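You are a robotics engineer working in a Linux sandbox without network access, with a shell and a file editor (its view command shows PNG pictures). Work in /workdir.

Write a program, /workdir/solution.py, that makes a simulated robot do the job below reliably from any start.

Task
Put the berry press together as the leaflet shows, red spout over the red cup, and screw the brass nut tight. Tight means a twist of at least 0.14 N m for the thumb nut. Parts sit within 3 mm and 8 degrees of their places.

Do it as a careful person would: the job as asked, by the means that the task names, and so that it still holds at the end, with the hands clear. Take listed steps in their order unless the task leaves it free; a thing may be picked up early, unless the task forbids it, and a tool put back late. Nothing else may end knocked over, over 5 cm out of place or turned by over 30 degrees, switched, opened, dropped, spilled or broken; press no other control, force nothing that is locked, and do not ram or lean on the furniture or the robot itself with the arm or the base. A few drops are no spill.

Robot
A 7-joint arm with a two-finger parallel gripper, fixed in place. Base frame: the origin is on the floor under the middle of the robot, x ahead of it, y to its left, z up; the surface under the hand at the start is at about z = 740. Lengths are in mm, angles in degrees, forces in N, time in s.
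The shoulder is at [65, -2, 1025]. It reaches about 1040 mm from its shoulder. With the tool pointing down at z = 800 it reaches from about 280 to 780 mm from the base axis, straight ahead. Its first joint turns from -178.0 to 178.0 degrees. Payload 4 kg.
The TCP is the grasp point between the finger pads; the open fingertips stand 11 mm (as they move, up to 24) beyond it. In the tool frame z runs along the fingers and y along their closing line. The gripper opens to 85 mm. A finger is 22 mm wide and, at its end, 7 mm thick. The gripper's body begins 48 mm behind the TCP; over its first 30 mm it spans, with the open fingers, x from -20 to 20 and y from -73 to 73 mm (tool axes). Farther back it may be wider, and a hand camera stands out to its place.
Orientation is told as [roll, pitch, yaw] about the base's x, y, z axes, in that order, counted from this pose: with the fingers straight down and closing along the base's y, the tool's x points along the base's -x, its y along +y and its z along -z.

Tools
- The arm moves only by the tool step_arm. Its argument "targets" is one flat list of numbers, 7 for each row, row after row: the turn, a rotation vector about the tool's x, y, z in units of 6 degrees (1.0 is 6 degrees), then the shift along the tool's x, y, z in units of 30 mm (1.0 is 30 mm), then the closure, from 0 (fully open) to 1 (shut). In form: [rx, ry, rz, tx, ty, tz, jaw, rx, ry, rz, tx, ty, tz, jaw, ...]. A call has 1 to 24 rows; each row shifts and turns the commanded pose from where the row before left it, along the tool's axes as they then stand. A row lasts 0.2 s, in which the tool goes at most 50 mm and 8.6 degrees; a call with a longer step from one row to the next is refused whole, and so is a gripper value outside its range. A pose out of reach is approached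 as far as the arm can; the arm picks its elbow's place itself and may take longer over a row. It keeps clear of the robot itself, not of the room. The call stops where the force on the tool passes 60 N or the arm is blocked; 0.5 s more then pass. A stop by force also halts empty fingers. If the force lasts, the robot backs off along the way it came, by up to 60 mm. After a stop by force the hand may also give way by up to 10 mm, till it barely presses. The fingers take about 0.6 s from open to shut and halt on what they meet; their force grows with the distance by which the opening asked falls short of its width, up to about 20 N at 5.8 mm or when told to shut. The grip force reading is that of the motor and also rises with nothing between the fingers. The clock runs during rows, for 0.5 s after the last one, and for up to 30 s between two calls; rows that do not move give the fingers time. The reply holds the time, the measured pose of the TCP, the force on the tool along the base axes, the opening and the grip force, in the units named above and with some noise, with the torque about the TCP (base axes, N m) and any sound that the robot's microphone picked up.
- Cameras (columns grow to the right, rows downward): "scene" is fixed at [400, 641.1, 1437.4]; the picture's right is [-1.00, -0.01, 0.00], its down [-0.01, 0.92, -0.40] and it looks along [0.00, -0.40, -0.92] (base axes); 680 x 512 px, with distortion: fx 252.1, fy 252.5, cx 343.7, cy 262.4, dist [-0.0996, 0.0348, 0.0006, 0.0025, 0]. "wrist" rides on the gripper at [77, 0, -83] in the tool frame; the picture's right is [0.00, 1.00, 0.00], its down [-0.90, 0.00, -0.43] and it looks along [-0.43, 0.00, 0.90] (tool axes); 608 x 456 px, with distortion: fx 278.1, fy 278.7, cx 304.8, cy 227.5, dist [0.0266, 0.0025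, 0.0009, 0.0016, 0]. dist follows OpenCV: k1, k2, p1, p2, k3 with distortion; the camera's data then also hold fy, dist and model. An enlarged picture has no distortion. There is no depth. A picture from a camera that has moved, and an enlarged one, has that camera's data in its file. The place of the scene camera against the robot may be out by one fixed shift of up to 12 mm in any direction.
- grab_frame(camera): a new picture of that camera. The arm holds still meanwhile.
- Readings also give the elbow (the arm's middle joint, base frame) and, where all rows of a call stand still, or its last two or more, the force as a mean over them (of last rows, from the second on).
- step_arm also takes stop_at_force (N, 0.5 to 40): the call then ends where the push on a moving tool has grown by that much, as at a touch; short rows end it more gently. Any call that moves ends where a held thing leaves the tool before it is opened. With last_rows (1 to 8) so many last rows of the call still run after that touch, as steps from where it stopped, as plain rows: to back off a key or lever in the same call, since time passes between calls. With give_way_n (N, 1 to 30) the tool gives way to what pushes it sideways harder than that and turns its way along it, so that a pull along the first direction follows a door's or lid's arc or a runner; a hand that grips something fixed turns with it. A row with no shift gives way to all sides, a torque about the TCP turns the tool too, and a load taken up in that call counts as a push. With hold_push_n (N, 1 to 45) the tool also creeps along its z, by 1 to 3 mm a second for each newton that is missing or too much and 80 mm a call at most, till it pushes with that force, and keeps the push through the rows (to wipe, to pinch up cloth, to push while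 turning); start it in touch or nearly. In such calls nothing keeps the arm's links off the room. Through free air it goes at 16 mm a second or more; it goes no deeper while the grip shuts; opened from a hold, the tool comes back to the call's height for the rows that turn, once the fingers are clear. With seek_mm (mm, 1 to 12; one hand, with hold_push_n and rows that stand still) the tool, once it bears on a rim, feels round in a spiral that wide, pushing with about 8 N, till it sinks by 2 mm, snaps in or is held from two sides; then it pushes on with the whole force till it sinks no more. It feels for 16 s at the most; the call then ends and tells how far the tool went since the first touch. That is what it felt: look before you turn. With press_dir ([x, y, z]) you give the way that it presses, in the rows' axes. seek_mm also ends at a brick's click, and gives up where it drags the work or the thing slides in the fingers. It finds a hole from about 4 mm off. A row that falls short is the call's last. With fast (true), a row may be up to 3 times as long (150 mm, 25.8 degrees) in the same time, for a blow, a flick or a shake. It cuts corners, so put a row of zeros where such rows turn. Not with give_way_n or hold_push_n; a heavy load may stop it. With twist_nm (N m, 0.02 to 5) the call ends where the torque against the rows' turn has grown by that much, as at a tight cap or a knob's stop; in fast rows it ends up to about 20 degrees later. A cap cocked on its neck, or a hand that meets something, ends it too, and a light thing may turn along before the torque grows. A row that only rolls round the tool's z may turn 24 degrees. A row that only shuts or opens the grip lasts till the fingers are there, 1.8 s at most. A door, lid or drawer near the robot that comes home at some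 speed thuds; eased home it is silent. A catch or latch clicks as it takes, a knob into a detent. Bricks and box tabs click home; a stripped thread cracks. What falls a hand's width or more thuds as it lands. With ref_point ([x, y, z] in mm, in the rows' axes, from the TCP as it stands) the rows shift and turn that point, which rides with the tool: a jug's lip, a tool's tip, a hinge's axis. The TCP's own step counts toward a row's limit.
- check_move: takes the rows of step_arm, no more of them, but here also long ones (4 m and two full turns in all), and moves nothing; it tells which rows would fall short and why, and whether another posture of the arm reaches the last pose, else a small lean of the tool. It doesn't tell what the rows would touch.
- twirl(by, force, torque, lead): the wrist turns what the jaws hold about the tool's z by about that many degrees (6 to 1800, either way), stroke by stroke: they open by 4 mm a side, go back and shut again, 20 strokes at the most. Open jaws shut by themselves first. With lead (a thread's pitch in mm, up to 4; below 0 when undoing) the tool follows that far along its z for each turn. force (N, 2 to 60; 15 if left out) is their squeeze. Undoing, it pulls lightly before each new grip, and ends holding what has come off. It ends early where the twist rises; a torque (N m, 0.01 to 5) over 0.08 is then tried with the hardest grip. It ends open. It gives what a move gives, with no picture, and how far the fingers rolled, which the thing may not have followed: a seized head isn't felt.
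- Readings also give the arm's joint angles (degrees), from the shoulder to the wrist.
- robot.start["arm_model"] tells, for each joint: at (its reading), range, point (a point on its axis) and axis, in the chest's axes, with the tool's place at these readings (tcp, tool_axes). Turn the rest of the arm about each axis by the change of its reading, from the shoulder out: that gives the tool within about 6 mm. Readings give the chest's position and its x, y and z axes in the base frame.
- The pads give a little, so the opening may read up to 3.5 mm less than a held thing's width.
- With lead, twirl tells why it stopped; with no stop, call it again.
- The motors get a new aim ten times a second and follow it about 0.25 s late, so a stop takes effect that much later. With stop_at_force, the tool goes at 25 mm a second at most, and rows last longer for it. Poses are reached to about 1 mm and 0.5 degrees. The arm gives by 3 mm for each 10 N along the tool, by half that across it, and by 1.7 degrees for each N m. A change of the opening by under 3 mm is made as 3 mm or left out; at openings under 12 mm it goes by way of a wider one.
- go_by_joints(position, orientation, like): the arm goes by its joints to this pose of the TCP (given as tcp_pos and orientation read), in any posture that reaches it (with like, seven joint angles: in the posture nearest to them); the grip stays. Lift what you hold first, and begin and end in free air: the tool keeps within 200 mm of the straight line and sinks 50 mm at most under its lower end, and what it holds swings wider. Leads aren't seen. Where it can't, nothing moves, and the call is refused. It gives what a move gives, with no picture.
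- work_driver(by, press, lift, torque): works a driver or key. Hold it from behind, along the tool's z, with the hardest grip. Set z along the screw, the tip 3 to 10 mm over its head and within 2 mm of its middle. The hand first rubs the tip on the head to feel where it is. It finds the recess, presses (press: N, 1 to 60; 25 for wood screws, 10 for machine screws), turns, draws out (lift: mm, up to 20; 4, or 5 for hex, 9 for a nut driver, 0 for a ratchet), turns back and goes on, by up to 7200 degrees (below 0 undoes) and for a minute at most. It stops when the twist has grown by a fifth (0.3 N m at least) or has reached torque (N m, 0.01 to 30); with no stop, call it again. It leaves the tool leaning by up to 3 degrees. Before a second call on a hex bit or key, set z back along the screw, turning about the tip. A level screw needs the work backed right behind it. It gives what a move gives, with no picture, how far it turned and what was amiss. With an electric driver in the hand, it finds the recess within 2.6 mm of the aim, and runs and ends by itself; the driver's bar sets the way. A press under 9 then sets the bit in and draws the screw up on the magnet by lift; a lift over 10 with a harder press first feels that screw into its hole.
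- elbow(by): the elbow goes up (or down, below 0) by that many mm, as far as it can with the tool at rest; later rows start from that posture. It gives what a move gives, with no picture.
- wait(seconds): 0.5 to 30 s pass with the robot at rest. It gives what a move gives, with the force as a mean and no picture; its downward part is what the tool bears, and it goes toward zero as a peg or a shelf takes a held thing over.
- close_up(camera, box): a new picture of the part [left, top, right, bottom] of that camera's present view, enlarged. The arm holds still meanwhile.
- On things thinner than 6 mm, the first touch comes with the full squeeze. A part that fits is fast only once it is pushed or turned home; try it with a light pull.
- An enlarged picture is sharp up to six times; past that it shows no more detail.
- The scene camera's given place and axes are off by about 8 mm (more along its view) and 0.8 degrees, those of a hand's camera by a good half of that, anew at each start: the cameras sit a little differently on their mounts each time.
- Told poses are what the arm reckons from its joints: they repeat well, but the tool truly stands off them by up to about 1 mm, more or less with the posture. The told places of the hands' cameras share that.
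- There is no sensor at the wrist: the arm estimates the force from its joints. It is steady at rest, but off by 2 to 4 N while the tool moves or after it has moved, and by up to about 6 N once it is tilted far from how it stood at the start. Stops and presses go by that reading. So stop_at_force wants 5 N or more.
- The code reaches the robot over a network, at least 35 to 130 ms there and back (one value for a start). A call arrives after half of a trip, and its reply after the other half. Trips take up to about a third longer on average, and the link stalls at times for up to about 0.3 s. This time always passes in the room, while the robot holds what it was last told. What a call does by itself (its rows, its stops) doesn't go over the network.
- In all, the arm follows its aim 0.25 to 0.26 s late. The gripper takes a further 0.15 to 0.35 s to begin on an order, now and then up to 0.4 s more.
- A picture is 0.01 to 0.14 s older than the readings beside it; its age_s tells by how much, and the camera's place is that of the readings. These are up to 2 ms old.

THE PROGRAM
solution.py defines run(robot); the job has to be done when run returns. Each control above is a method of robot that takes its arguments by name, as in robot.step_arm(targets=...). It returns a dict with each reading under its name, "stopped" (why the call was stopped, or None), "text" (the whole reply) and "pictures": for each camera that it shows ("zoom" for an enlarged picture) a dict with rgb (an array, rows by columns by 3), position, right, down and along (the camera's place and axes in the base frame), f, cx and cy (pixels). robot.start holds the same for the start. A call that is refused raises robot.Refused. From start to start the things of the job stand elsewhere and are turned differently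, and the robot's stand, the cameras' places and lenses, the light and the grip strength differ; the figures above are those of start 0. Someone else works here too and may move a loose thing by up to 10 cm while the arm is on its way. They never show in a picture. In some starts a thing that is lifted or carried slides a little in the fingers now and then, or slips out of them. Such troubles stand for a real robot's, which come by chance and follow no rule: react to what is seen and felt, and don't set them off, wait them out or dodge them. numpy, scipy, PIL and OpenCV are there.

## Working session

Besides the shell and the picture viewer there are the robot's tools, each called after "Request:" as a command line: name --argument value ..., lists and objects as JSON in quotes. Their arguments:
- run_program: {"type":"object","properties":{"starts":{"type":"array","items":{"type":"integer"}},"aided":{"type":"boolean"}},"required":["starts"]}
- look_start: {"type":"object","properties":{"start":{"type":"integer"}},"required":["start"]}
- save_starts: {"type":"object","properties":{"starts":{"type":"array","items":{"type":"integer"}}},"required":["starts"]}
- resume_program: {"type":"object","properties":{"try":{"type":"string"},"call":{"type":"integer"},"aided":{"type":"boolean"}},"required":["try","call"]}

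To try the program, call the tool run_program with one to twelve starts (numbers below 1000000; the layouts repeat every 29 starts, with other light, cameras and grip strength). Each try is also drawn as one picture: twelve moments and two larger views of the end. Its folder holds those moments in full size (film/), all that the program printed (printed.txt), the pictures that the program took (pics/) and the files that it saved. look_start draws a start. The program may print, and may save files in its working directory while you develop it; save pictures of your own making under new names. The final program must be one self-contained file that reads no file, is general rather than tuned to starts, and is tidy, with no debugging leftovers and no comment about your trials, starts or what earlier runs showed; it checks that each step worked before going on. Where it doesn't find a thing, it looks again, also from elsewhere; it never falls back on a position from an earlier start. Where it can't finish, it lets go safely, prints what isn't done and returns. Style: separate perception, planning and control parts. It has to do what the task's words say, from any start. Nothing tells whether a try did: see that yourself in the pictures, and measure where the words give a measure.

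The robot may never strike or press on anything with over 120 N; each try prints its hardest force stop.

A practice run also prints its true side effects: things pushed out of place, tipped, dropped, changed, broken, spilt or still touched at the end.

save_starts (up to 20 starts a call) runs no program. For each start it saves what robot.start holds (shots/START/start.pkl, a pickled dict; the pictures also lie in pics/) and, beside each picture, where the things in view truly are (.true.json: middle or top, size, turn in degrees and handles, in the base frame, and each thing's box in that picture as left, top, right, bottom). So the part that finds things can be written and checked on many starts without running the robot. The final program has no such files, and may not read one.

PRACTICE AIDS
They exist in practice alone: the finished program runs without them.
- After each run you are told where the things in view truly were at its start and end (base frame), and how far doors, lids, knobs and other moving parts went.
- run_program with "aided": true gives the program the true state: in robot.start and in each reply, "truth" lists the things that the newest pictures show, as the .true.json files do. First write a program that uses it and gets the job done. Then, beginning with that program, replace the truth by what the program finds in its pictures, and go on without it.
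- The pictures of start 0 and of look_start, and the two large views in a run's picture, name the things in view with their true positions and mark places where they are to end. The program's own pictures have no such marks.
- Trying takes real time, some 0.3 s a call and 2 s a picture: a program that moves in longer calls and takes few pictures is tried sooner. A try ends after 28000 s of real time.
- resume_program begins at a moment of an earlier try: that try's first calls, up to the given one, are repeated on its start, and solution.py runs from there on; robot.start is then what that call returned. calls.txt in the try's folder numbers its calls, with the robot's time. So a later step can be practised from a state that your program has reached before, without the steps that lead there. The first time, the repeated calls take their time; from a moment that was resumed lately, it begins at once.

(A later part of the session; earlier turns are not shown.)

```bash
cd /workdir; cat src/40_reach.py src/42_plan.py src/44_seats.py
```

```text
# ======================================================================================
# Planning
# ======================================================================================

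def hand(facing, lean=0.0, side=0.0):
    """A downward tool with its camera towards the bearing `facing`, leaning back from there by `lean`."""
    return turn(Z, facing + 180) @ frame(axes=TOOL_DOWN) @ turn(X, side) @ turn(Y, lean)


def at_height(pose, z):
    return shift(z=z - pose[2, 3]) @ pose


class Kinematics:
    """The arm's reach, with its elbow up and its wrist unwound."""

    MARGINS = np.array([15, 8, 0, 14, 40, 6, 20])

    def __init__(self, start):
        model = start["arm_model"]
        chest = frame(start["chest position"], np.array(start["chest axes"], float).T)
        self.rest = np.array(model["at"], float)
        self.limits = np.array(model["range"], float)
        self.points = apply(chest, model["point"])
        self.axes = unit(np.array(model["axis"], float) @ chest[:3, :3].T)
        self.tool = tool_pose(start)
        self.column = frame(self.points[0] * (1, 1, 0))

    def forward(self, joints):
        """The tool's pose, and a point on and the direction of each joint's axis."""
        spins = Rotation.from_rotvec(self.axes * np.radians(joints - self.rest)[:, None]).as_matrix()
        pose, points, axes = np.eye(4), [], []
        for point, axis, spin in zip(self.points, self.axes, spins):
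            points.append(apply(pose, point))
            axes.append(pose[:3, :3] @ axis)
            pose = pose @ frame(point - spin @ point, spin)
        return pose @ self.tool, np.array(points), np.array(axes)

    def posture(self, tool, joints=None):
        """Joint angles that reach the pose with some travel to spare, or None.

        They are the plain ones, or else those into which the arm comes from `joints`."""
        swivel = 0.1 if joints is None else 1.0
        if joints is None:
            joints = np.array([self.bearing(tool @ shift(z=-300)), 30, 0, 70, 0, 60, 0], float)
            spin = Rotation.from_matrix((inverse(self.forward(joints)[0]) @ tool)[:3, :3]).as_quat()
            joints[6] = -wrap(2 * np.degrees(np.arctan2(spin[2], spin[3])))
        low, high = self.limits[:, 0] + self.MARGINS, self.limits[:, 1] - self.MARGINS
        for _ in range(30):
            pose, points, axes = self.forward(joints)
            error = np.r_[(tool - pose)[:3, 3], 300 * Rotation.from_matrix((tool @ inverse(pose))[:3, :3]).as_rotvec()]
            if np.linalg.norm(error) < 0.5:
                return joints
            slopes = np.vstack([np.cross(axes, pose[:3, 3] - points).T, 300 * axes.T])
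            slopes[:, 2] *= swivel
            step = slopes.T @ np.linalg.solve(slopes @ slopes.T + 50 * np.eye(6), error)
            step[2] *= swivel
            joints = np.clip(joints + np.degrees(step) * min(1, 0.5 / np.abs(step).max()), low, high)
        return None

    def track(self, poses, joints=None):
        """The joint angles after following the poses in turn, or None if the arm gets stuck on the way."""
        for pose in poses:
            joints = self.posture(pose, joints)
            if joints is None:
                break
        return joints

    def swing(self, start, goal):
        """The tool's poses on the even move of the joints between two postures."""
        return [self.forward(joints)[0] for joints in np.linspace(start, goal, int(np.abs(goal - start).max() / 2.5) + 2)]

    def bearing(self, pose):
        return bearing((pose - self.column)[:3, 3])

    def radius(self, pose):
        return float(np.linalg.norm((pose - self.column)[:2, 3]))

    def polar(self, angle, radius, z):
        return self.column @ turn(Z, angle) @ shift(radius, 0, z)

    def overhead(self, pose, z):
        """The pose raised to at least z, and drawn in towards the arm's column as far as reach demands."""
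        raised = at_height(pose, max(z, pose[2, 3]))
        drawn = (frame(-pull * heading(self.bearing(pose))) @ raised for pull in range(0, 200, 25))
        return next((pose for pose in drawn if self.posture(pose) is not None), raised)

    def strain(self, tool):
        """A cheap estimate of how awkward a pose is; infinite where it is out of the question."""
        turned = angle_between((tool[:3, 0] + 0.5 * tool[:3, 2]) * (1, 1, 0), heading(self.bearing(tool)))
        wrist = apply(tool, (0, 0, -310)) - self.points[1]
        stretch, aside = np.linalg.norm(wrist), np.linalg.norm(wrist[:2])
        if tool[2, 2] > 0.15 or stretch > 732 or aside < 230:
            return np.inf
        return 2 * (turned / 90) ** 2 + max(stretch - 690, 0) / 12 + max(320 - aside, 0) / 20


TRAVEL_HEIGHT = 330.0
BACK_OFF = 70.0
ATTEMPTS = 7
RELEASE_PLAY = 7.0


class World:
    """Where the things stand; `clutter` holds points on the unknown ones."""

    def __init__(self, table):
        self.table = table
        self.poses, self.fitted, self.clutter, self.vacated = {}, set(), np.zeros((0, 3)), []

    def note(self, part, pose):
        """Records a measured pose; no loose part reaches into the table."""
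        sunk = 0 if part is FOOT else max(self.table - apply(pose, part.points)[:, 2].min(), 0)
        self.poses[part] = shift(z=sunk) @ pose

    @property
    def travel_level(self):
        return self.table + TRAVEL_HEIGHT

    def meshes(self, near, *without):
        return [part.mesh.at(pose) for part, pose in self.poses.items()
                if part not in without and np.linalg.norm((pose - near)[:2, 3]) < 260]

    def space(self, without, with_clutter=True):
        clouds = [apply(pose, part.points) for part, pose in self.poses.items() if part is not without]
        return Space(np.vstack(clouds + [self.clutter] * with_clutter), self.table)

    def on_rod(self, pose):
        local = inverse(self.poses[FOOT]) @ pose
        return np.linalg.norm(local[:2, 3]) < 8 and local[2, 3] < ROD_TOP + 2 and tilt(local) < 30

    def rise(self, pose, goal):
        """How far a part has to be lifted straight up on its way to the goal."""
        if not self.on_rod(pose):
            return 50.0
        return 8.0 if self.on_rod(goal) else self.table + ROD_TOP + 10 - pose[2, 3]


class Space:
    """Measures how far points are from the table and from a cloud of obstacles."""

    AMPLE = 14.0

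    def __init__(self, cloud, table):
        self.tree, self.table, self.ceiling = cKDTree(cloud), table, cloud[:, 2].max() + self.AMPLE

    def distance(self, points):
        distances = self.tree.query(points[points[:, 2] < self.ceiling], distance_upper_bound=self.AMPLE)[0]
        return distances.min(initial=self.AMPLE)

    def clearance(self, points):
        return min(self.distance(points), 2.5 * (points[:, 2].min() - self.table))


@cache
def hand_points(opening):
    gripper, camera = hand_shape(opening)
    fine, coarse = gripper.scatter(3.5)[0], (gripper + camera).scatter(9.0)[0]
    return np.vstack([fine[fine[:, 2] > -25], coarse[coarse[:, 2] <= -25]])


@dataclass(eq=False)
class Grip:
    """The tool's pose in the part's frame, the width it holds, and how far the jaws open on each side.

    `way` is the direction, in the tool's frame, from which the hand comes and in which it leaves."""
    tool: np.ndarray
    width: float
    play: float
    way: np.ndarray
    cost: float
    yaws: range

    def backed(self, tool, distance):
        return tool @ frame(distance * self.way)


def grips(points, width, depth, leans, plays=(10,), side=0, from_above=False, cost=0, yaws=range(0, 360, 15)):
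    """Grips whose fingertips go `depth` past a point; the first lean and play are preferred."""
    found = []
    for point, lean, play in itertools.product(points, leans, plays):
        tool = frame(point) @ hand(0, lean, -side * np.sign(point[1])) @ shift(z=depth - fingertip_reach(width))
        found.append(Grip(tool, width, play, tool[2, :3] if from_above else -Z,
                          cost + abs(lean - leans[0]) / 10 + (plays[0] - play) / 2, yaws))
    return found


def wall_grips(inner, outer, rim, depth, leans):
    """Pinches on a round wall, centred on as much of the leaning pads as lies under its rim."""
    found = []
    for lean in leans:
        slope = np.radians(lean)
        front, back = 11 * np.cos(slope), -11 / np.cos(slope) - depth * np.tan(slope)
        chord = np.sqrt(inner ** 2 - (front - back) ** 2 / 4)
        points = [(-(front + back) / 2, side * (chord + outer) / 2, rim - depth) for side in (1, -1)]
        found += grips(points, round(outer - chord), 0, (lean,), (9,), from_above=True, cost=abs(lean - leans[0]) / 10)
    return found


CUP_GRIPS = grips([(0, 0, 46)], 55.5, 10, (20, 5, 35, 50, 70, 90), (10, 5))
GRIPS = {
    PULP_CUP: CUP_GRIPS,
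    JUICE_CUP: CUP_GRIPS,
    BOWL: wall_grips(43.6, 46, 66, 16, (40, 30, 50, 20)),
    SIEVE: wall_grips(39.4, 42, 68, 13, (40, 30, 50, 20)),
    AUGER: grips([(0, 0, 80)], 22, 9, (25, 10, 40, 55, 70, 82, 95, -20, -45), (12, 6)),
    HOPPER: grips([(0, 55, 30.6), (0, -55, 30.6)], 4, 17, (0, 15, -15), (9,), side=37),
    CRANK: grips([(0, 0, 10)], 26, 5.5, (0, 10, -10), (10, 5), yaws=range(0, 360, 180))
    + grips([(0, 0, 11)], 26, 4.5, (20, -20, 30, -30), (10, 5), cost=2, yaws=range(0, 360, 180))
    + grips([(0, 0, 12)], 26, 3, (0, 10, 20, -10, -20), (10, 5), cost=3, yaws=range(90, 360, 180)),
    NUT: grips([(0, 0, 11.5)], 29, 5, (8, 0, 18, -15), (10, 5))
    + grips([(0, 0, 12.5)], 29, 4, (30, 45, 60, 75, -30, -45), (10, 5), cost=2.5),
}


@dataclass(eq=False)
class Seat:
    """A place to put a part. The way down begins `entry` above it and may catch at the heights `gates`."""
    pose: np.ndarray
    entry: float
    gates: tuple = ()
    cost: float = 0.0


@dataclass(eq=False)
class Plan:
    """A way to move a part: `held` is its pose in the tool's frame, `drop` its height at release."""
    cost: float
    grip: Grip
    held: np.ndarray
    seat: Seat
    drop: float


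class Planner:
    """Chooses a grip that suits both the place where a part is and the place where it goes."""

    def __init__(self, reach, world, part, with_clutter=True):
        self.reach, self.world, self.part = reach, world, part
        self.space = world.space(part, with_clutter)
        self.own_space = Space(part.points, -np.inf)
        self.known = {}

    def hazard(self, tool, grip, play, rise):
        """The cost of coming to the tool pose with open jaws and of rising from it with shut ones."""
        key = (grip.width, play, round(rise), *tool[:3].round(1).ravel())
            self.known[key] = self.weigh_hazard(tool, grip, play, rise)

    def weigh_hazard(self, tool, grip, play, rise):
        opened, shut = hand_points(grip.width + 2 * play), hand_points(grip.width)
        gap = min(self.space.clearance(apply(tool, points)) for points in (opened, shut))
        if gap < 3 or self.reach.posture(tool) is None:
            return np.inf
        back = grip.backed(tool, BACK_OFF)
        above = self.reach.overhead(back, self.world.travel_level)
        way_in = [between(above, back, k / 6) for k in range(6)] + [between(back, tool, share) for share in (0, 0.3, 0.6, 0.8)]
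        way_up = [shift(z=z) @ tool for z in np.arange(12, rise + 28, 20)]
        gap = min([gap] + [self.space.clearance(apply(pose, opened)) for pose in way_in]
                  + [self.space.clearance(apply(pose, shut)) for pose in way_up[:-1]])
        if gap < 3 or self.reach.track([*way_in, tool, *way_up]) is None:
            return np.inf
        return max(11 - gap, 0) ** 2 / 8

    def holds(self, grip):
        """The tool's poses round the part, by yaw, in which the open hand comes in clear of the part itself."""
        opened = hand_points(grip.width + 2 * grip.play)
        tools = {yaw: turn(Z, yaw) @ grip.tool for yaw in grip.yaws}
        return {yaw: tool for yaw, tool in tools.items()
                if all(self.own_space.distance(apply(grip.backed(tool, back), opened)) > 2 for back in (0, 15))}

    def options(self, pose, seats):
        """Every grip with every seat, the least awkward first."""
        found = []
        for grip in GRIPS[self.part]:
            holds = self.holds(grip)
            takes = {yaw: self.reach.strain(pose @ tool) for yaw, tool in holds.items()}
            for seat in seats:
                puts = {yaw: self.reach.strain(seat.pose @ tool) for yaw, tool in holds.items()}
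                free = self.part.is_round and tilt(seat.pose) < 1
                for take, put in itertools.product(holds, holds) if free else zip(holds, holds):
                    found.append((grip.cost + seat.cost + takes[take] + puts[put], grip, take, put, seat))
        return sorted((option for option in found if option[0] < np.inf), key=lambda option: option[0])

    def transfer(self, pose, seats, failed=()):
        """The best plan from the pose to one of the seats, unlike the `failed` tool poses; None if there is none."""
        best = Plan(np.inf, *[None] * 4)
        for cost, grip, take, put, seat in self.options(pose, seats):
            if cost >= best.cost:
                break
            held = inverse(turn(Z, take) @ grip.tool)
            seat = replace(seat, pose=seat.pose @ turn(Z, put - take))
            source, target = pose @ inverse(held), seat.pose @ inverse(held)
            cost += sum(4 for other in failed for tool in (source, target)
                        if np.all(np.less(separation(tool, other), (150, 20))))
            cost += self.hazard(source, grip, grip.play, self.world.rise(pose, seat.pose))
            for drop in (0, 4, 8, 14):
                total = cost + drop / 1.5
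                if total < best.cost:
                    total += self.hazard(shift(z=drop) @ target, grip, RELEASE_PLAY, seat.entry - drop)
                if total < best.cost:
                    best = Plan(total, grip, held, seat, drop)
        return best if best.grip else None

    def refuge(self, held, grip, seats):
        """The best of the seats for a part that is already in the jaws, or None."""
        turned = [replace(seat, pose=seat.pose @ turn(Z, yaw)) for seat in seats
                  for yaw in (range(0, 360, 30) if self.part.is_round else [0])]
        turned.sort(key=lambda seat: seat.cost + self.reach.strain(seat.pose @ inverse(held)))
        return next((seat for seat in turned
                     if self.hazard(shift(z=4) @ seat.pose @ inverse(held), grip, RELEASE_PLAY, seat.entry) < 7), None)

    def route(self, start, joints, goal, load):
        """The lowest poses over start and goal between which the arm swings the `load` points clear of all else."""
        for height in range(70, 320, 30):
            up, over = (self.reach.overhead(pose, self.world.table + height + pose[2, 3] - apply(pose, load)[:, 2].min())
                        for pose in (start, goal))
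            postures = self.reach.track([between(start, up, k / 6) for k in range(7)], joints), self.reach.posture(over)
            if all(posture is not None for posture in postures) and all(
                    self.space.clearance(apply(shift(z=-sag) @ pose, load)) >= Space.AMPLE
                    for pose in self.reach.swing(*postures) for sag in (0, 8)):
                break
        return up, over


PLACES = {PULP_CUP: (-RING_X, 0, 16), JUICE_CUP: (RING_X, 0, 16), BOWL: (0, 0, 84), SIEVE: (0, 0, 100),
          AUGER: (0, 0, 104), HOPPER: (0, 0, 161), CRANK: (0, 0, 198), NUT: (0, 0, 222)}
GATES = {PULP_CUP: [20], JUICE_CUP: [20], BOWL: [ROD_TOP - 12, 90], SIEVE: [ROD_TOP], AUGER: [ROD_TOP],
         HOPPER: [198, 168], CRANK: [212], NUT: [ROD_TOP]}
NUT_HOME, THREAD_PITCH = 214.5, 1.25


def place_of(world, part):
    return world.poses[FOOT] @ frame(PLACES[part])


def is_seated(world, part):
    error = inverse(place_of(world, part)) @ world.poses[part]
    low = NUT_HOME - PLACES[NUT][2] - 2 if part is NUT else -3.5
    turned = abs(bearing(error[:3, 0])) if part is BOWL else 0
    return np.linalg.norm(error[:2, 3]) < 3.3 and low < error[2, 3] < 2.8 and max(tilt(error), turned) < 7


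def seats_for(world, part):
    """The ways in which the part goes into its place; the crank has four."""
    place, height = place_of(world, part), PLACES[part][2]
    entry = 30 if part in CUPS else ROD_TOP + 12 - height
    if world.on_rod(world.poses[part]):
        entry = (world.poses[part] - place)[2, 3] + 8
    gates = tuple(gate - height for gate in GATES[part] if gate - height < entry)
    yaws = wrap(bearing((inverse(place) @ world.poses[SQUARE])[:3, 0]) + np.arange(0, 360, 90)) if part is CRANK else [0]
    return [Seat(place @ turn(Z, yaw), entry, gates, abs(yaw) / 60) for yaw in yaws]


def table_seats(world, part):
    """Free places on the table where the part can rest on its way, if possible turned as it is to end up."""
    space, place, seats = world.space(part), place_of(world, part), []
    for spot, rest in itertools.product([apply(world.poses[part], part.middle)] + world.vacated[-3:], part.rests[::2]):
        pose = frame((*spot[:2], world.table)) @ rest
        if space.distance(apply(pose, part.points)) > 10:
            askew = tilt(pose) if part.is_round else angle_between(pose[:3, 0], place[:3, 0])
            seats.append(Seat(pose, 30, cost=askew / 12))
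    return seats


def choose_plan(reach, world, part, failed):
    """A direct plan if there is one, else one that shifts the part to a better pose on the table."""
    for with_clutter, seats in itertools.product((True, False), (seats_for, table_seats)):
        plan = Planner(reach, world, part, with_clutter).transfer(world.poses[part], seats(world, part), failed)
        if plan:
            return plan
    return None


def viewpoint(point, facing, lean, z):
    """The tool's pose at the height z from which its camera looks at the point, past the fingers."""
    tool = hand(facing, lean)
    eye, sight = apply(tool, CAMERA), (tool @ turn(Y, -13.5))[:3, 2]
    return frame(point - eye - sight * (point[2] - z - eye[2]) / sight[2]) @ tool


def viewpoints(reach, world, part, pose):
    """Tool poses at the travel level that show a part, each from a side well different from those before."""
    middle, points = apply(pose, part.middle), apply(pose, part.points[::len(part.points) // 60 + 1])
    screens, space, rated, sights = world.meshes(pose, part), Space(world.clutter, -np.inf), [], []
    for facing, lean in itertools.product(range(-90, 91, 30), (0, 20, 32, 44)):
        tool = viewpoint(middle, reach.bearing(pose) + facing, lean, world.travel_level)
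        eye = apply(tool, CAMERA)
        if reach.strain(tool) < np.inf and reach.posture(tool) is not None:
            blocked = hidden(points, eye, screens).mean() + (space.distance(np.linspace(middle, eye, 25)[2:]) < 8)
            rated.append((reach.strain(tool) + 8 * blocked + abs(lean - 38) / 20, tool, eye - middle))
    while rated:
        rated.sort(key=lambda option: option[0] + sum(max(38 - angle_between(option[2], other), 0) / 3 for other in sights))
        _, tool, sight = rated.pop(0)
        sights.append(sight)
        yield tool


def sighting_pose(reach, tool, screens, target):
    """A pose near `tool` from which the camera looks steeply at the target, past the `screens` that ride with it."""
    rated = []
    for radius, angle in itertools.product(range(0, 140, 15), range(0, 360, 20)):
        pose = frame(radius * heading(angle)) @ tool
        own = apply(inverse(pose), target + np.vstack([circle(16, 0, 12), circle(8, 0, 6)]))
        off_axis = angle_between(own.mean(axis=0) - CAMERA, turn(Y, -25.5)[:3, 2])
        if off_axis < 32 and not hidden(own, CAMERA, screens).any():
            rated.append((angle_between(apply(pose, CAMERA) - target, Z) + radius / 10 + reach.strain(pose), pose))
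    rated.sort(key=lambda option: option[0])
    return next((pose for _, pose in rated if reach.posture(pose) is not None), None)


STROKE = np.linspace(45, -45, 12)


def nut_hold(centre, facing, lean):
    return frame(centre) @ hand(facing, lean) @ shift(z=4 - fingertip_reach(29))


def screwing_stance(reach, world, centre):
    """The facing and the least lean with which the hand can make whole strokes round the nut."""
    planner, grip = Planner(reach, world, NUT, False), GRIPS[NUT][0]
    for lean, aside in itertools.product((0, 6, 12, 18, 24, 30), (0, -15, 15)):
        facing = reach.bearing(frame(centre)) + aside
        if all(planner.hazard(nut_hold(centre, facing + angle, lean), grip, RELEASE_PLAY, 10) < 6 for angle in STROKE[[0, 5, -1]]):
            return facing, lean
    return None
```

```bash
cd /workdir; cat src/60_arm.py src/70_scout.py
```

```text
# ======================================================================================
# Control
# ======================================================================================

class Mishap(Exception):
    """A step went wrong in a way that another attempt may mend."""


class Impasse(Exception):
    """The job can't be taken any further."""


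class Arm:
    """Moves the tool and the jaws, keeping track of the commanded pose `aim`."""

    def __init__(self, robot):
        self.robot, self.reading = robot, robot.start
        self.reach = Kinematics(robot.start)
        self.aim = self.tool
        self.closure = 0.0

    @property
    def tool(self):
        return tool_pose(self.reading)

    @property
    def opening(self):
        return self.reading["grip_width"]

    @property
    def joints(self):
        return np.array(self.reading["joint angles"], float)

    def rows(self, poses, pace):
        """The rows that lead through the poses, `pace` mm at a time, each with the pose it ends at."""
        steps, last = [], self.aim
        for pose in poses:
            distance, angle = separation(last, pose)
            count = int(max(distance / pace, angle / 8.4)) + 1
            legs = [between(last, pose, k / count) for k in range(count + 1)]
            for a, b in zip(legs, legs[1:]):
                step = untwist(inverse(a) @ b)
                steps.append((np.r_[step[3:] / 6, step[:3] / 30, self.closure].tolist(), b))
            last = pose
        return steps

    def follow(self, poses, pace=45.0, **options):
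        """Goes through the poses; tells whether it came to the last one without a stop."""
        steps = self.rows(poses, pace)
        for first in range(0, len(steps), 24):
            rows, ends = zip(*steps[first:first + 24])
            self.reading = self.robot.step_arm(targets=sum(rows, []), **options)
            if self.reading["stopped"] or "out of reach" in self.reading["text"]:
                self.aim = self.tool
                return False
            self.aim = ends[-1]
        return True

    def settle(self):
        """Corrects the drift of `aim`, with the tool at rest in free air."""
        distance, angle = separation(self.aim, self.tool)
        self.aim = between(self.aim, self.tool, 0.9 if distance > 1.5 or angle > 0.8 else 0.35)

    def go(self, poses, pace=45.0):
        """Goes through free air along straight lines and comes to rest at the last pose."""
        if not self.follow([*poses, poses[-1], poses[-1]], pace):
            raise Mishap(f"the arm stopped short: {self.reading['stopped'] or 'out of reach'}")
        self.settle()

    def swing(self, goal, split=True):
        """Goes by the joints into the plain posture at the goal, in two legs if the tool would sink far on the way."""
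        like, level = self.reach.posture(goal), min(self.aim[2, 3], goal[2, 3])
        if like is None:
            raise Mishap("the arm can't reach there")
        lowest = min(self.reach.swing(self.joints, like), key=lambda pose: pose[2, 3])
        if split and lowest[2, 3] < level - 32 and self.reach.posture(self.reach.overhead(lowest, level)) is not None:
            self.swing(self.reach.overhead(lowest, level), split=False)
        angles = Rotation.from_matrix(goal[:3, :3] @ TOOL_DOWN).as_euler("xyz", degrees=True)
        try:
            self.reading = self.robot.go_by_joints(position=goal[:3, 3].tolist(), orientation=angles.tolist(), like=like.tolist())
        except self.robot.Refused as refusal:
            raise Mishap("the arm finds no way there") from refusal
        self.aim = self.tool
        if self.reading["stopped"]:
            raise Mishap(f"the arm stopped short: {self.reading['stopped']}")

    def transit(self, up, over, goal, opening=None):
        """Rises to `up`, sets the jaws there, swings to `over` and comes down to the goal."""
        if separation(self.aim, up)[0] > 5:
            self.go([up])
        if opening is not None and abs(opening - self.opening) > 2:
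            self.jaws(opening)
        self.swing(over)
        self.go([goal])

    def feel(self, goal, force=8.0):
        """Goes gently towards the goal; tells whether it got there. A true touch stops it twice at one place."""
        for attempt in range(6):
            start, way = self.aim, (goal - self.aim)[:3, 3]
            if self.follow([goal], 10, stop_at_force=force):
                return True
            if "row's line" in (self.reading["stopped"] or ""):
                share = np.clip((self.tool - start)[:3, 3] @ way / (way @ way + 1e-6), -1, 1)
                self.aim = frame(start[:3, 3] + share * way, self.tool[:3, :3])
            if attempt and separation(start, self.aim)[0] < 1.5:
                break
        return False

    def jaws(self, opening):
        self.closure = float(np.clip(1 - opening / 85, 0, 1))
        self.reading = self.robot.step_arm(targets=[0.0] * 6 + [self.closure])

    def meets_twist(self, torque):
        """Turns what the jaws hold a little; tells whether it resisted with that torque."""
        self.reading = self.robot.twirl(by=30, force=15, torque=torque, lead=THREAD_PITCH)
        self.aim = self.tool
        return "rose to the torque" in (self.reading["stopped"] or "")


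class Eyes:
    """Takes pictures with the hand camera."""

    def __init__(self, arm):
        self.arm, self.mount = arm, np.eye(4)
        self.lens = View(arm.robot.start["pictures"]["wrist"], self.mount)
        self.camera = inverse(arm.tool) @ self.lens.told

    def look(self, points=None, screens=()):
        """The present view, enlarged round the points if there are any."""
        if points is None:
            picture = self.arm.robot.grab_frame(camera="wrist")["pictures"]["wrist"]
        else:
            picture = self.arm.robot.close_up(camera="wrist", box=self.box_round(points))["pictures"]["zoom"]
        return View(picture, self.mount, [hand_shape(min(self.arm.opening + 1, 85))[0].at(self.arm.tool), *screens])

    def box_round(self, points):
        size = self.lens.size
        pixels = np.clip(self.lens.project(points, self.arm.tool @ self.camera @ self.mount), 0, size)
        low, high = pixels.min(axis=0), pixels.max(axis=0)
        half = size / 2 * np.clip(np.max((high - low + 24) / size), 1 / 6, 1)
        centre = np.clip((low + high) / 2, half, size - half)
        return np.r_[centre - half, centre + half].astype(int).tolist()


# ======================================================================================
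# The job
# ======================================================================================

class Scout:
    """Moves the camera about to find and measure things, and keeps the world up to date."""

    STATIONS = ((32, 690, 40, 18), (18, 600, -75, 35), (0, 700, 0, 14), (-18, 560, 75, 35),
                (-30, 640, -45, 15), (-33, 420, 15, 30), (0, 420, 0, 30), (33, 470, 0, 30))

    def __init__(self, arm, world):
        self.arm, self.reach, self.world, self.eyes = arm, arm.reach, world, Eyes(arm)
        self.sightings = {}

    def travel(self, goal, opening=85):
        """Takes the empty hand up, round and down to the goal."""
        up, over = (self.reach.overhead(pose, self.world.travel_level) for pose in (self.arm.aim, goal))
        self.arm.transit(up, over, goal, opening)

    def tour(self, stations):
        """Pauses at each of the stations that the arm can get to."""
        for station in stations:
            with suppress(Mishap):
                self.travel(self.reach.overhead(station, 0))
                yield station

    def wide_views(self, stations):
        return (self.eyes.look() for _ in self.tour(stations))

    def find_foot(self):
        """A rough pose of the press's foot, from a pan across the table."""
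        level, start, fits = self.world.travel_level + 20, self.reach.bearing(self.arm.tool), []
        stations = [self.reach.polar(np.clip(start + aside, -110, 110), 480, level) @ hand(0, 30) for aside in (0, 45, -45, -90, 90)]
        for view in self.wide_views(stations):
            centre = self.reach.polar(self.reach.bearing(view.pose), 650, self.world.table)[:3, 3]
            fits += detect(FOOT, Volume([view], centre, 420), [view], 2)
            if any(fit.quality > LIKELY for fit in fits):
                break
        if not fits:
            raise Impasse("the press's foot is nowhere to be seen")
        return best_of(fits).pose

    def survey(self, foot):
        """Looks at the table round the foot from all sides and notes the loose parts and what else stands there."""
        middle, world = self.reach.bearing(foot), self.world
        views = list(self.wide_views(self.reach.polar(middle + aside, radius, world.travel_level) @ hand(facing, lean)
                                     for aside, radius, facing, lean in self.STATIONS))
        if len(views) < 3:
            raise Impasse("the arm can't move over the table")
        if not world.poses:
            self.eyes.mount[:] = calibrate(views)
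        centre = self.reach.polar(middle, self.reach.radius(foot) - 80, world.table)[:3, 3]
        volume = Volume(views, centre, 520)
        for part in (FOOT, BOARD, *PLACES):
            if part not in world.fitted:
                self.sightings[part] = fits = detect(part, volume, views, 6)
                if fits and (part is not BOARD or fits[0].quality > LIKELY):
                    world.note(part, fits[0].pose)
        world.poses.setdefault(FOOT, foot)
        clutter = carve(views, [part.mesh.at(pose) for part, pose in world.poses.items()], centre, 520)
        world.clutter = clutter[np.any(np.abs(apply(inverse(world.poses[FOOT]), clutter)[:, :2]) > (160, 90), axis=1)]

    def close_view(self, part, pose, margin=6.0):
        outline = apply(pose, part.middle + (part.points - part.middle) * (1 + margin / part.radius))
        return self.eyes.look(outline, self.world.meshes(pose, part))

    def close_views(self, part, pose, stations):
        """Enlarged pictures, from the next two stations, of the place where a part is expected."""
        views = [self.close_view(part, pose, 15) for _ in itertools.islice(self.tour(stations), 2)]
        if not views:
            raise Mishap(f"the camera can't get a view of the {part.name}")
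        return views

    def guesses(self, part):
        """Where the part may be: its last known pose, then what wider and wider searches turn up."""
        if part in self.world.poses:
            last = self.world.poses[part]
            yield last
            ground = at_height(last, self.world.table)
            views = list(itertools.islice(self.wide_views(viewpoints(self.reach, self.world, part, ground)), 3))
            yield from [fit.pose for fit in detect(part, Volume(views, ground[:3, 3], 240), views, 4)[:2]]
        self.survey(self.world.poses[FOOT])
        yield from [fit.pose for fit in self.sightings[part][:3]]

    def inspect(self, part, guess):
        """The best fit of the part near the guess; a middling one is checked from two more sides."""
        stations, gap = viewpoints(self.reach, self.world, part, guess), self.world.space(part).clearance
        views = self.close_views(part, guess, stations)
        fit = identify(part, guess, views, gap)
        if DOUBTFUL < fit.quality < FAIR:
            fit = identify(part, fit.pose, views + self.close_views(part, fit.pose, stations), gap)
        return fit

    def locate(self, part):
        """Finds the part and measures its pose."""
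        self.world.fitted.discard(part)
        for guess in self.guesses(part):
            with suppress(Mishap):
                fit = self.inspect(part, guess)
                if fit.quality > LIKELY:
                    self.world.note(part, fit.pose)
                    return
        raise Impasse(f"the {part.name} is nowhere to be seen")

    def locate_foot(self):
        """Measures the foot; if it has been moved, what stands on it went along, but the cups need a new look."""
        world, before = self.world, self.world.poses[FOOT]
        self.locate(FOOT)
        world.table, move = world.poses[FOOT][2, 3], world.poses[FOOT] @ inverse(before)
        world.poses.update({part: move @ world.poses[part] for part in world.fitted})
        world.fitted.add(FOOT)
        if separation(before, world.poses[FOOT])[0] > 4:
            world.fitted -= set(CUPS)

    def locate_square(self):
        """Measures how the square end of the fitted auger is turned."""
        auger = self.world.poses[AUGER]
        views = self.close_views(SQUARE, auger, viewpoints(self.reach, self.world, SQUARE, auger))
        fits = [measure(SQUARE, auger @ turn(Z, yaw), views, 1.0, spin=6) for yaw in range(0, 90, 15)]
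        self.world.poses[SQUARE] = max(fits, key=lambda fit: fit.score).pose
```

```bash
cd /workdir; cat src/80_job.py; cat dev/trace.py; cat dev/build.sh
```

```text
class Fitter:
    """Picks up one part and puts it into its seat."""

    NUDGES = ((0, 0, 0), (0, 0, 0), (1.2, 0, 3), (-1.2, 0, -3), (0, 1.2, 3), (0, -1.2, -3))

    def __init__(self, scout, part):
        self.scout, self.arm, self.reach, self.world, self.part = scout, scout.arm, scout.reach, scout.world, part
        self.plan, self.held, self.origin, self.failed = None, None, None, []
        self.seat_in_doubt = self.seat_rechecked = False

    def fit(self):
        """Works on the part until the pictures show it in its place."""
        trouble = "it wouldn't stay in its place"
        for _ in range(ATTEMPTS):
            try:
                self.scout.locate(self.part)
                if self.seat_in_doubt and not is_seated(self.world, self.part):
                    self.scout.locate_foot()
                    self.seat_in_doubt, self.seat_rechecked = False, True
                if is_seated(self.world, self.part):
                    self.world.fitted.add(self.part)
                    return
                if self.part is CRANK and not self.world.on_rod(self.world.poses[CRANK]):
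                    self.scout.locate_square()
                self.plan = choose_plan(self.reach, self.world, self.part, self.failed)
                if self.plan is None:
                    raise Mishap("there is no safe way to take hold of it")
                self.pick_up()
                self.put_down(self.carry(self.plan.seat), self.plan.drop)
            except Mishap as mishap:
                trouble = mishap
                self.recover()
        raise Impasse(f"the {self.part.name} could not be fitted: {trouble}")

    def pick_up(self):
        """Closes in on the part, looking on the way whether it is still there, and lifts it."""
        grip, pose = self.plan.grip, self.world.poses[self.part]
        self.failed.append(pose @ inverse(self.plan.held))
        self.scout.travel(grip.backed(pose @ inverse(self.plan.held), BACK_OFF), grip.width + 2 * grip.play)
        for back in (BACK_OFF, 28):
            self.arm.go([grip.backed(pose @ inverse(self.plan.held), back)], 15)
            fit = measure(self.part, pose, [self.scout.close_view(self.part, pose)], (1.5, 1.5, 0), spin=1.5)
            if fit.quality < DOUBTFUL or separation(fit.pose, pose)[0] > 4:
                self.failed.pop()
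                self.arm.go([grip.backed(pose @ inverse(self.plan.held), BACK_OFF)], 15)
                raise Mishap("it is no longer where it was")
            pose = fit.pose
        if not self.arm.feel(pose @ inverse(self.plan.held), 9):
            self.arm.follow([grip.backed(self.arm.aim, BACK_OFF)], 10)
            raise Mishap("the hand met something on its way")
        self.arm.jaws(0)
        if abs(self.arm.opening - grip.width) > 6:
            self.let_go()
            raise Mishap("the jaws didn't close on it as planned")
        self.held, self.origin = inverse(self.arm.tool) @ pose, pose
        if pose[2, 3] < self.world.table + 5:
            self.world.vacated.append(apply(pose, self.part.middle))
        self.arm.go([shift(z=self.world.rise(pose, self.plan.seat.pose)) @ self.arm.aim], 8)
        self.watch()
        self.failed.pop()

    def watch(self):
        """Measures the part in the jaws and returns its pose."""
        pose = self.arm.tool @ self.held
        fit = follow_in_hand(self.part, pose, self.scout.close_view(self.part, pose, 10), self.arm.tool)
        if fit.quality < DOUBTFUL or not self.is_holding():
            raise Mishap("it isn't in the jaws as it should be")
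        self.held = inverse(self.arm.tool) @ fit.pose
        return fit.pose

    def is_holding(self):
        return self.held is not None and self.arm.opening > self.plan.grip.width / 2

    def hold_at(self, pose):
        """The tool's pose that puts the held part at this pose."""
        return pose @ inverse(self.held)

    def bring(self, goal):
        """Takes the tool to the goal by a way on which the held part clears everything."""
        load = np.vstack([apply(self.held, self.part.points), hand_points(self.plan.grip.width)])
        self.arm.transit(*Planner(self.reach, self.world, self.part).route(self.arm.aim, self.arm.joints, goal, load), goal)

    def carry(self, seat):
        """Brings the part over its seat; returns the seat as it is seen from there."""
        over, threads = shift(z=seat.entry) @ seat.pose, self.world.on_rod(seat.pose)
        if threads and self.world.on_rod(self.origin):
            start = self.arm.aim @ self.held
            self.arm.go([self.hold_at(between(start, over, k / 12)) for k in range(1, 13)])
            return seat
        goal = shift(z=10) @ self.hold_at(over)
        landmark, pose = (SQUARE, self.world.poses[SQUARE]) if self.part is CRANK else (ROD, self.world.poses[FOOT])
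        screens = [hand_shape(self.arm.opening)[0], self.part.mesh.at(self.held)]
        station = sighting_pose(self.reach, goal, screens, apply(pose, landmark.middle)) if threads else None
        self.bring(goal if station is None else station)
        self.seat_in_doubt = bool(seat.gates)
        if station is not None:
            seat = replace(seat, pose=self.sight(landmark, pose) @ seat.pose)
        self.watch()
        self.arm.go([shift(z=10 + seat.entry) @ self.hold_at(seat.pose)], 20)
        return seat

    def sight(self, landmark, pose):
        """The small move of the seat that a close look at the rod's tip or the auger's square calls for."""
        screens = [self.part.mesh.at(self.arm.tool @ self.held)] + self.world.meshes(pose, self.part, FOOT, SQUARE)
        view = self.scout.eyes.look(apply(pose, landmark.points), [] if landmark is SQUARE else screens)
        fit = measure(landmark, pose, [view], (1.2, 1.2, 0), spin=1.5)
        if fit.score > LIKELY and separation(fit.pose, pose)[0] < 3.5:
            return fit.pose @ inverse(pose)
        if not self.seat_rechecked:
            raise Mishap(f"the {landmark.name} isn't where it was")
        return np.eye(4)

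    def put_down(self, seat, drop):
        """Lowers the part past the heights at which it may catch, then into its seat, and lets go."""
        def lower(pose, height):
            self.arm.feel(self.hold_at(shift(z=height) @ pose))
            return self.watch()[2, 3] < pose[2, 3] + height + 3.2

        for gate in seat.gates:
            for x, y, yaw in self.NUDGES:
                lower(seat.pose, gate + 6)
                if lower(seat.pose @ shift(x, y) @ turn(Z, 0 if self.part.is_round else yaw), max(gate - 8, drop)):
                    break
            else:
                self.failed.append(self.arm.aim)
                raise Mishap("it catches on the way into its place")
        self.arm.feel(self.hold_at(shift(z=drop - 1) @ seat.pose))
        self.world.note(self.part, seat.pose)
        self.let_go()

    def let_go(self):
        grip = self.plan.grip
        self.held = None
        self.arm.jaws(grip.width + 2 * RELEASE_PLAY)
        self.arm.go([grip.backed(self.arm.aim, BACK_OFF)], 12)

    def recover(self):
        """Frees the hand after a mishap: a part still in the jaws is set down, a lost one is expected below them."""
        if self.held is None:
            return
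        self.arm.jaws(0)
        pose = self.arm.tool @ self.held
        with suppress(Mishap):
            if self.is_holding():
                self.world.note(self.part, pose)
                self.set_aside()
            else:
                over_seat = np.linalg.norm((pose - self.plan.seat.pose)[:2, 3]) < 8
                self.world.note(self.part, self.plan.seat.pose if over_seat else at_height(pose, self.world.table - 200))
        with suppress(Mishap):
            self.let_go()

    def set_aside(self):
        """Lowers the held part onto a free place on the table, or else onto the place that it came from."""
        seat = Planner(self.reach, self.world, self.part).refuge(self.held, self.plan.grip, table_seats(self.world, self.part))
        pose = self.origin if seat is None else seat.pose
        if self.world.on_rod(self.arm.aim @ self.held):
            self.arm.go([shift(z=self.world.rise(self.arm.aim @ self.held, pose) + 10) @ self.arm.aim], 8)
        if not self.world.on_rod(pose):
            self.bring(shift(z=50) @ self.hold_at(pose))
        self.arm.feel(shift(z=-4) @ self.hold_at(pose))
        self.world.note(self.part, pose)


def screw_down(scout, torque):
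    """Screws the nut down in quarter turns about the rod; tells whether it then resists with that torque."""
    arm, world, opening = scout.arm, scout.world, 29 + 2 * RELEASE_PLAY
    height = (inverse(world.poses[FOOT]) @ world.poses[NUT])[2, 3]
    centre, travel = apply(world.poses[NUT], (0, 0, 11.5)), max(height - NUT_HOME, 0)
    stance = screwing_stance(scout.reach, world, centre)
    if stance is None:
        raise Impasse("the hand can't turn the nut where the press stands")
    facing, lean = stance
    scout.travel(nut_hold(centre, facing, lean) @ shift(z=-BACK_OFF), opening)
    try:
        if not arm.feel(nut_hold(centre, facing, lean)):
            raise Mishap("the hand met something on its way to the nut")
        for stroke in range(int(4 * travel / THREAD_PITCH) + 6):
            level = centre - Z * min(stroke * THREAD_PITCH / 4, travel)
            arc = [nut_hold(level, facing + angle, lean) for angle in STROKE]
            arm.go(arc[::-1] if stroke else arc[5::-1])
            arm.jaws(0)
            arm.follow(arc[1:])
            arm.jaws(opening)
        arm.go(arc[:5:-1])
        return arm.meets_twist(torque)
    finally:
        arm.jaws(opening)
        arm.go([arm.aim @ shift(z=-BACK_OFF)], 12)


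def tighten(scout):
    """Turns the nut until it resists and the pictures show it down on the crank."""
    world = scout.world
    for torque in (0.22, 0.22, 0.22, 0.2, 0.18, 0.17):
        resists = False
        with suppress(Mishap):
            resists = screw_down(scout, torque)
        scout.locate(NUT)
        if not world.on_rod(world.poses[NUT]):
            Fitter(scout, NUT).fit()
            continue
        world.fitted.add(NUT)
        if resists and (inverse(world.poses[FOOT]) @ world.poses[NUT])[2, 3] < NUT_HOME + 1.5:
            return
    raise Impasse("the nut did not come tight")


def run(robot):
    arm, world = Arm(robot), World(740.0)
    scout = Scout(arm, world)
    try:
        scout.survey(scout.find_foot())
        scout.locate_foot()
        for part in list(PLACES) * 2:
            if part not in world.fitted:
                Fitter(scout, part).fit()
        tighten(scout)
        print("The press is put together and its nut is tight.")
    except (Impasse, robot.Refused) as trouble:
        arm.follow([at_height(arm.aim, max(arm.aim[2, 3], world.travel_level))])
        missing = [part.name for part in PLACES if part not in world.fitted]
        print(f"Not done: {trouble}. Still to fit: {', '.join(missing) or 'nothing'}; the nut is not known to be tight.")


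# ---- development trace (not part of the final program) ----
import time as _time, json as _json, pickle as _pickle, traceback as _tb
_LOG=open('log.txt','w'); _S={'truth':{}, 'n':0,'arm':None}
_NAMES={'foot':'berry press foot','bowl':'press bowl','sieve':'cone sieve','crank':'berry press crank','nut':'thumb nut','rod':'berry press foot',"auger's square":'auger'}
def _log(*a):
    arm=_S['arm']; print(f"[{arm.reading['time'] if arm else 0:.0f}]",*a,file=_LOG,flush=True)
def _f(v,k=1): return '('+' '.join(f'{x:.{k}f}' for x in np.ravel(v))+')'
def _draw(part,pose,views,tag):
    ims=[]
    for v in views:
        im=v.rgb[...,::-1].copy(); p,w=visible_edges(part.mesh,pose,v,400)
        if len(p):
            for u in v.project(apply(pose,p)).round().astype(int): im[u[1]:u[1]+2,u[0]:u[0]+2]=(255,0,255)
        ims.append(im)
    _S['n']+=1; cv2.imwrite(f"o{_S['n']:03d}_{part.name.split()[0][:5]}_{tag}.jpg",np.hstack(ims)); return _S['n']
def _report(tag,part,pose,fit,views):
    t=_S['truth'].get(_NAMES.get(part.name,part.name)); e=''
    if t and 'centre' in t:
        ref=apply(fit.pose,part.middle if part is not ROD and part is not SQUARE else (FOOT if part is ROD else AUGER).middle)
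        e=f"err{_f(ref-np.array(t['centre']))} ttilt {t.get('tilt')} dyaw {wrap(bearing(fit.pose[:3,0])-t['yaw'],90 if part is SQUARE else 360):.1f}" 
    d=untwist(fit.pose@inverse(pose))[3:]
    _log(f"o{_draw(part,fit.pose,views,tag)} {tag} {part.name} s{fit.score:.2f} c{fit.colour:.2f} at{_f(fit.pose[:3,3])} tilt {tilt(fit.pose):.1f} moved{_f((fit.pose-pose)[:3,3])}{_f(d)}",e)
    _pickle.dump(dict(part=part.name,pose=pose,fit=fit.pose,views=[(v.index,v.tool,v.opening) for v in views],mount=views[0].mount,world={p.name:q for p,q in _S['world'].poses.items()},truth=t),open(f"o{_S['n']:03d}.pkl",'wb'))
def _wrap_fit(name,callers):
    inner=globals()[name]
    def outer(part,pose,views,*a,**k):
        fit=inner(part,pose,views,*a,**k); caller=_tb.extract_stack(limit=2)[0].name
        if callers is None or caller in callers: _report(caller,part,pose,fit,views if isinstance(views,list) else [views])
        return fit
    globals()[name]=outer
_wrap_fit('identify',None); _wrap_fit('follow_in_hand',None); _wrap_fit('measure',('pick_up','sight','locate_square'))
def _after(cls,name,fn):
    inner=getattr(cls,name) if cls else globals()[name]
    def outer(*a,**k):
        r=inner(*a,**k); fn(r,*a,**k); return r
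    if cls: setattr(cls,name,outer)
    else: globals()[name]=outer
def _looked(v,eyes,*a,**k):
    _S['pic']=_S.get('pic',0)+1; v.index,v.tool,v.opening=_S['pic'],eyes.arm.tool,eyes.arm.opening
    lag=separation(v.told,v.tool@eyes.camera)
    if lag[0]>1.3: _log('  crept',_f(lag))
def _followed(ok,arm,poses,*a,**k):
    r=arm.reading; d,an=separation(arm.tool,poses[-1])
    if not ok or d>2: _log('  follow',ok,k or '',f'off{_f((arm.tool-poses[-1])[:3,3])} {an:.1f}deg at',_f(r['tcp_pos'],0),'F',_f(r['ft_force']),'w',r['grip_width'],_f(r['joint angles'],0),'' if ok else (r['stopped'] or '')[:110],[l[:300] for l in r['text'].split('\n') if 'reach' in l or 'sound' in l or 'heard' in l])
    elif 'sound' in r['text'] or 'heard' in r['text']: _log('  sound',[l[:200] for l in r['text'].split('\n') if 'sound' in l or 'heard' in l])
def _planned(p,reach,world,part,failed):
    f=lambda T:f"{wrap(bearing(T[:3,0])-reach.bearing(T)):.0f}/{180-tilt(T):.0f}"
    _log('PLAN',part.name,None if p is None else f"c{p.cost:.1f} {f(world.poses[part]@inverse(p.held))}>{f(p.seat.pose@inverse(p.held))} d{p.drop} S{p.seat.cost:.0f} play{p.grip.play} seat{_f(p.seat.pose[:3,3])}")
    _pickle.dump(({q.name:v for q,v in world.poses.items()},world.clutter,world.vacated),open(f"w{_S['n']:03d}.pkl",'wb'))
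_after(Eyes,'look',_looked); _after(Arm,'follow',_followed); _after(None,'choose_plan',_planned)
_after(Arm,'__init__',lambda r,a,robot:_S.update(arm=a)); _after(World,'__init__',lambda r,w,*a:_S.update(world=w))
_after(Arm,'jaws',lambda r,a,o:_log('  shut',a.opening) if o==0 and _tb.extract_stack(limit=4)[1].name!='screw_down' else None)
_after(Arm,'meets_twist',lambda r,a,t:_log('twist',t,r,a.reading.get('fingers rolled'),a.reading['stopped']))
_after(None,'calibrate',lambda r,v:_log('mount',_f(untwist(r),2)))
_after(None,'detect',lambda r,p,vol,v,*a:_log('detect',p.name,len(v),[f'{f.quality:.2f}{_f(f.pose[:2,3],0)}' for f in r[:3]]))
def _mishap(self,*a):
    Exception.__init__(self,*a); _log('MISHAP',*a); _S.setdefault('mishaps',[]).append(str(a[0])[:40])
Mishap.__init__=_mishap
_run=run
class _Robot:
    def __init__(s,r): s.r=r
    def __getattr__(s,n):
        f=getattr(s.r,n)
        if n in ('elbow','go_by_joints'):
            def e(**k):
                a=_S['arm']; j=a.reading['joint angles']
                try: r=f(**k)
                except Exception as x: _log('  REFUSED',n,x,_f(j,0),_f(k.get('like',0),0)); raise
                (n=='elbow' or r['stopped'] or np.abs(np.array(r['joint angles'])-k['like']).max()>20 or abs(j[2])>25 or abs(j[4])>110) and _log('  ',n,_f(j,0),'->',_f(r['joint angles'],0),_f(separation(a.tool,tool_pose(r))),round(r['time']-a.reading['time'],1),r['stopped'] or ''); return r
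            return e
        if n not in ('grab_frame','close_up'): return f
        def g(**k):
            r=f(**k); _S['truth'].update({t['name']:t for t in r.get('truth') or []}); return r
        return g
def run(robot):
    robot=_Robot(robot)
    try: _run(robot)
    except Exception: _log(_tb.format_exc()); print(_tb.format_exc()[-600:])
    print(_S.get('mishaps'),round(_time.process_time()))
#!/bin/bash
cd /workdir; cat src/*.py > solution.py; [ "$1" = final ] || cat dev/trace.py >> solution.py; python -c "exec(open('solution.py').read())" 
rm -f log.txt
```

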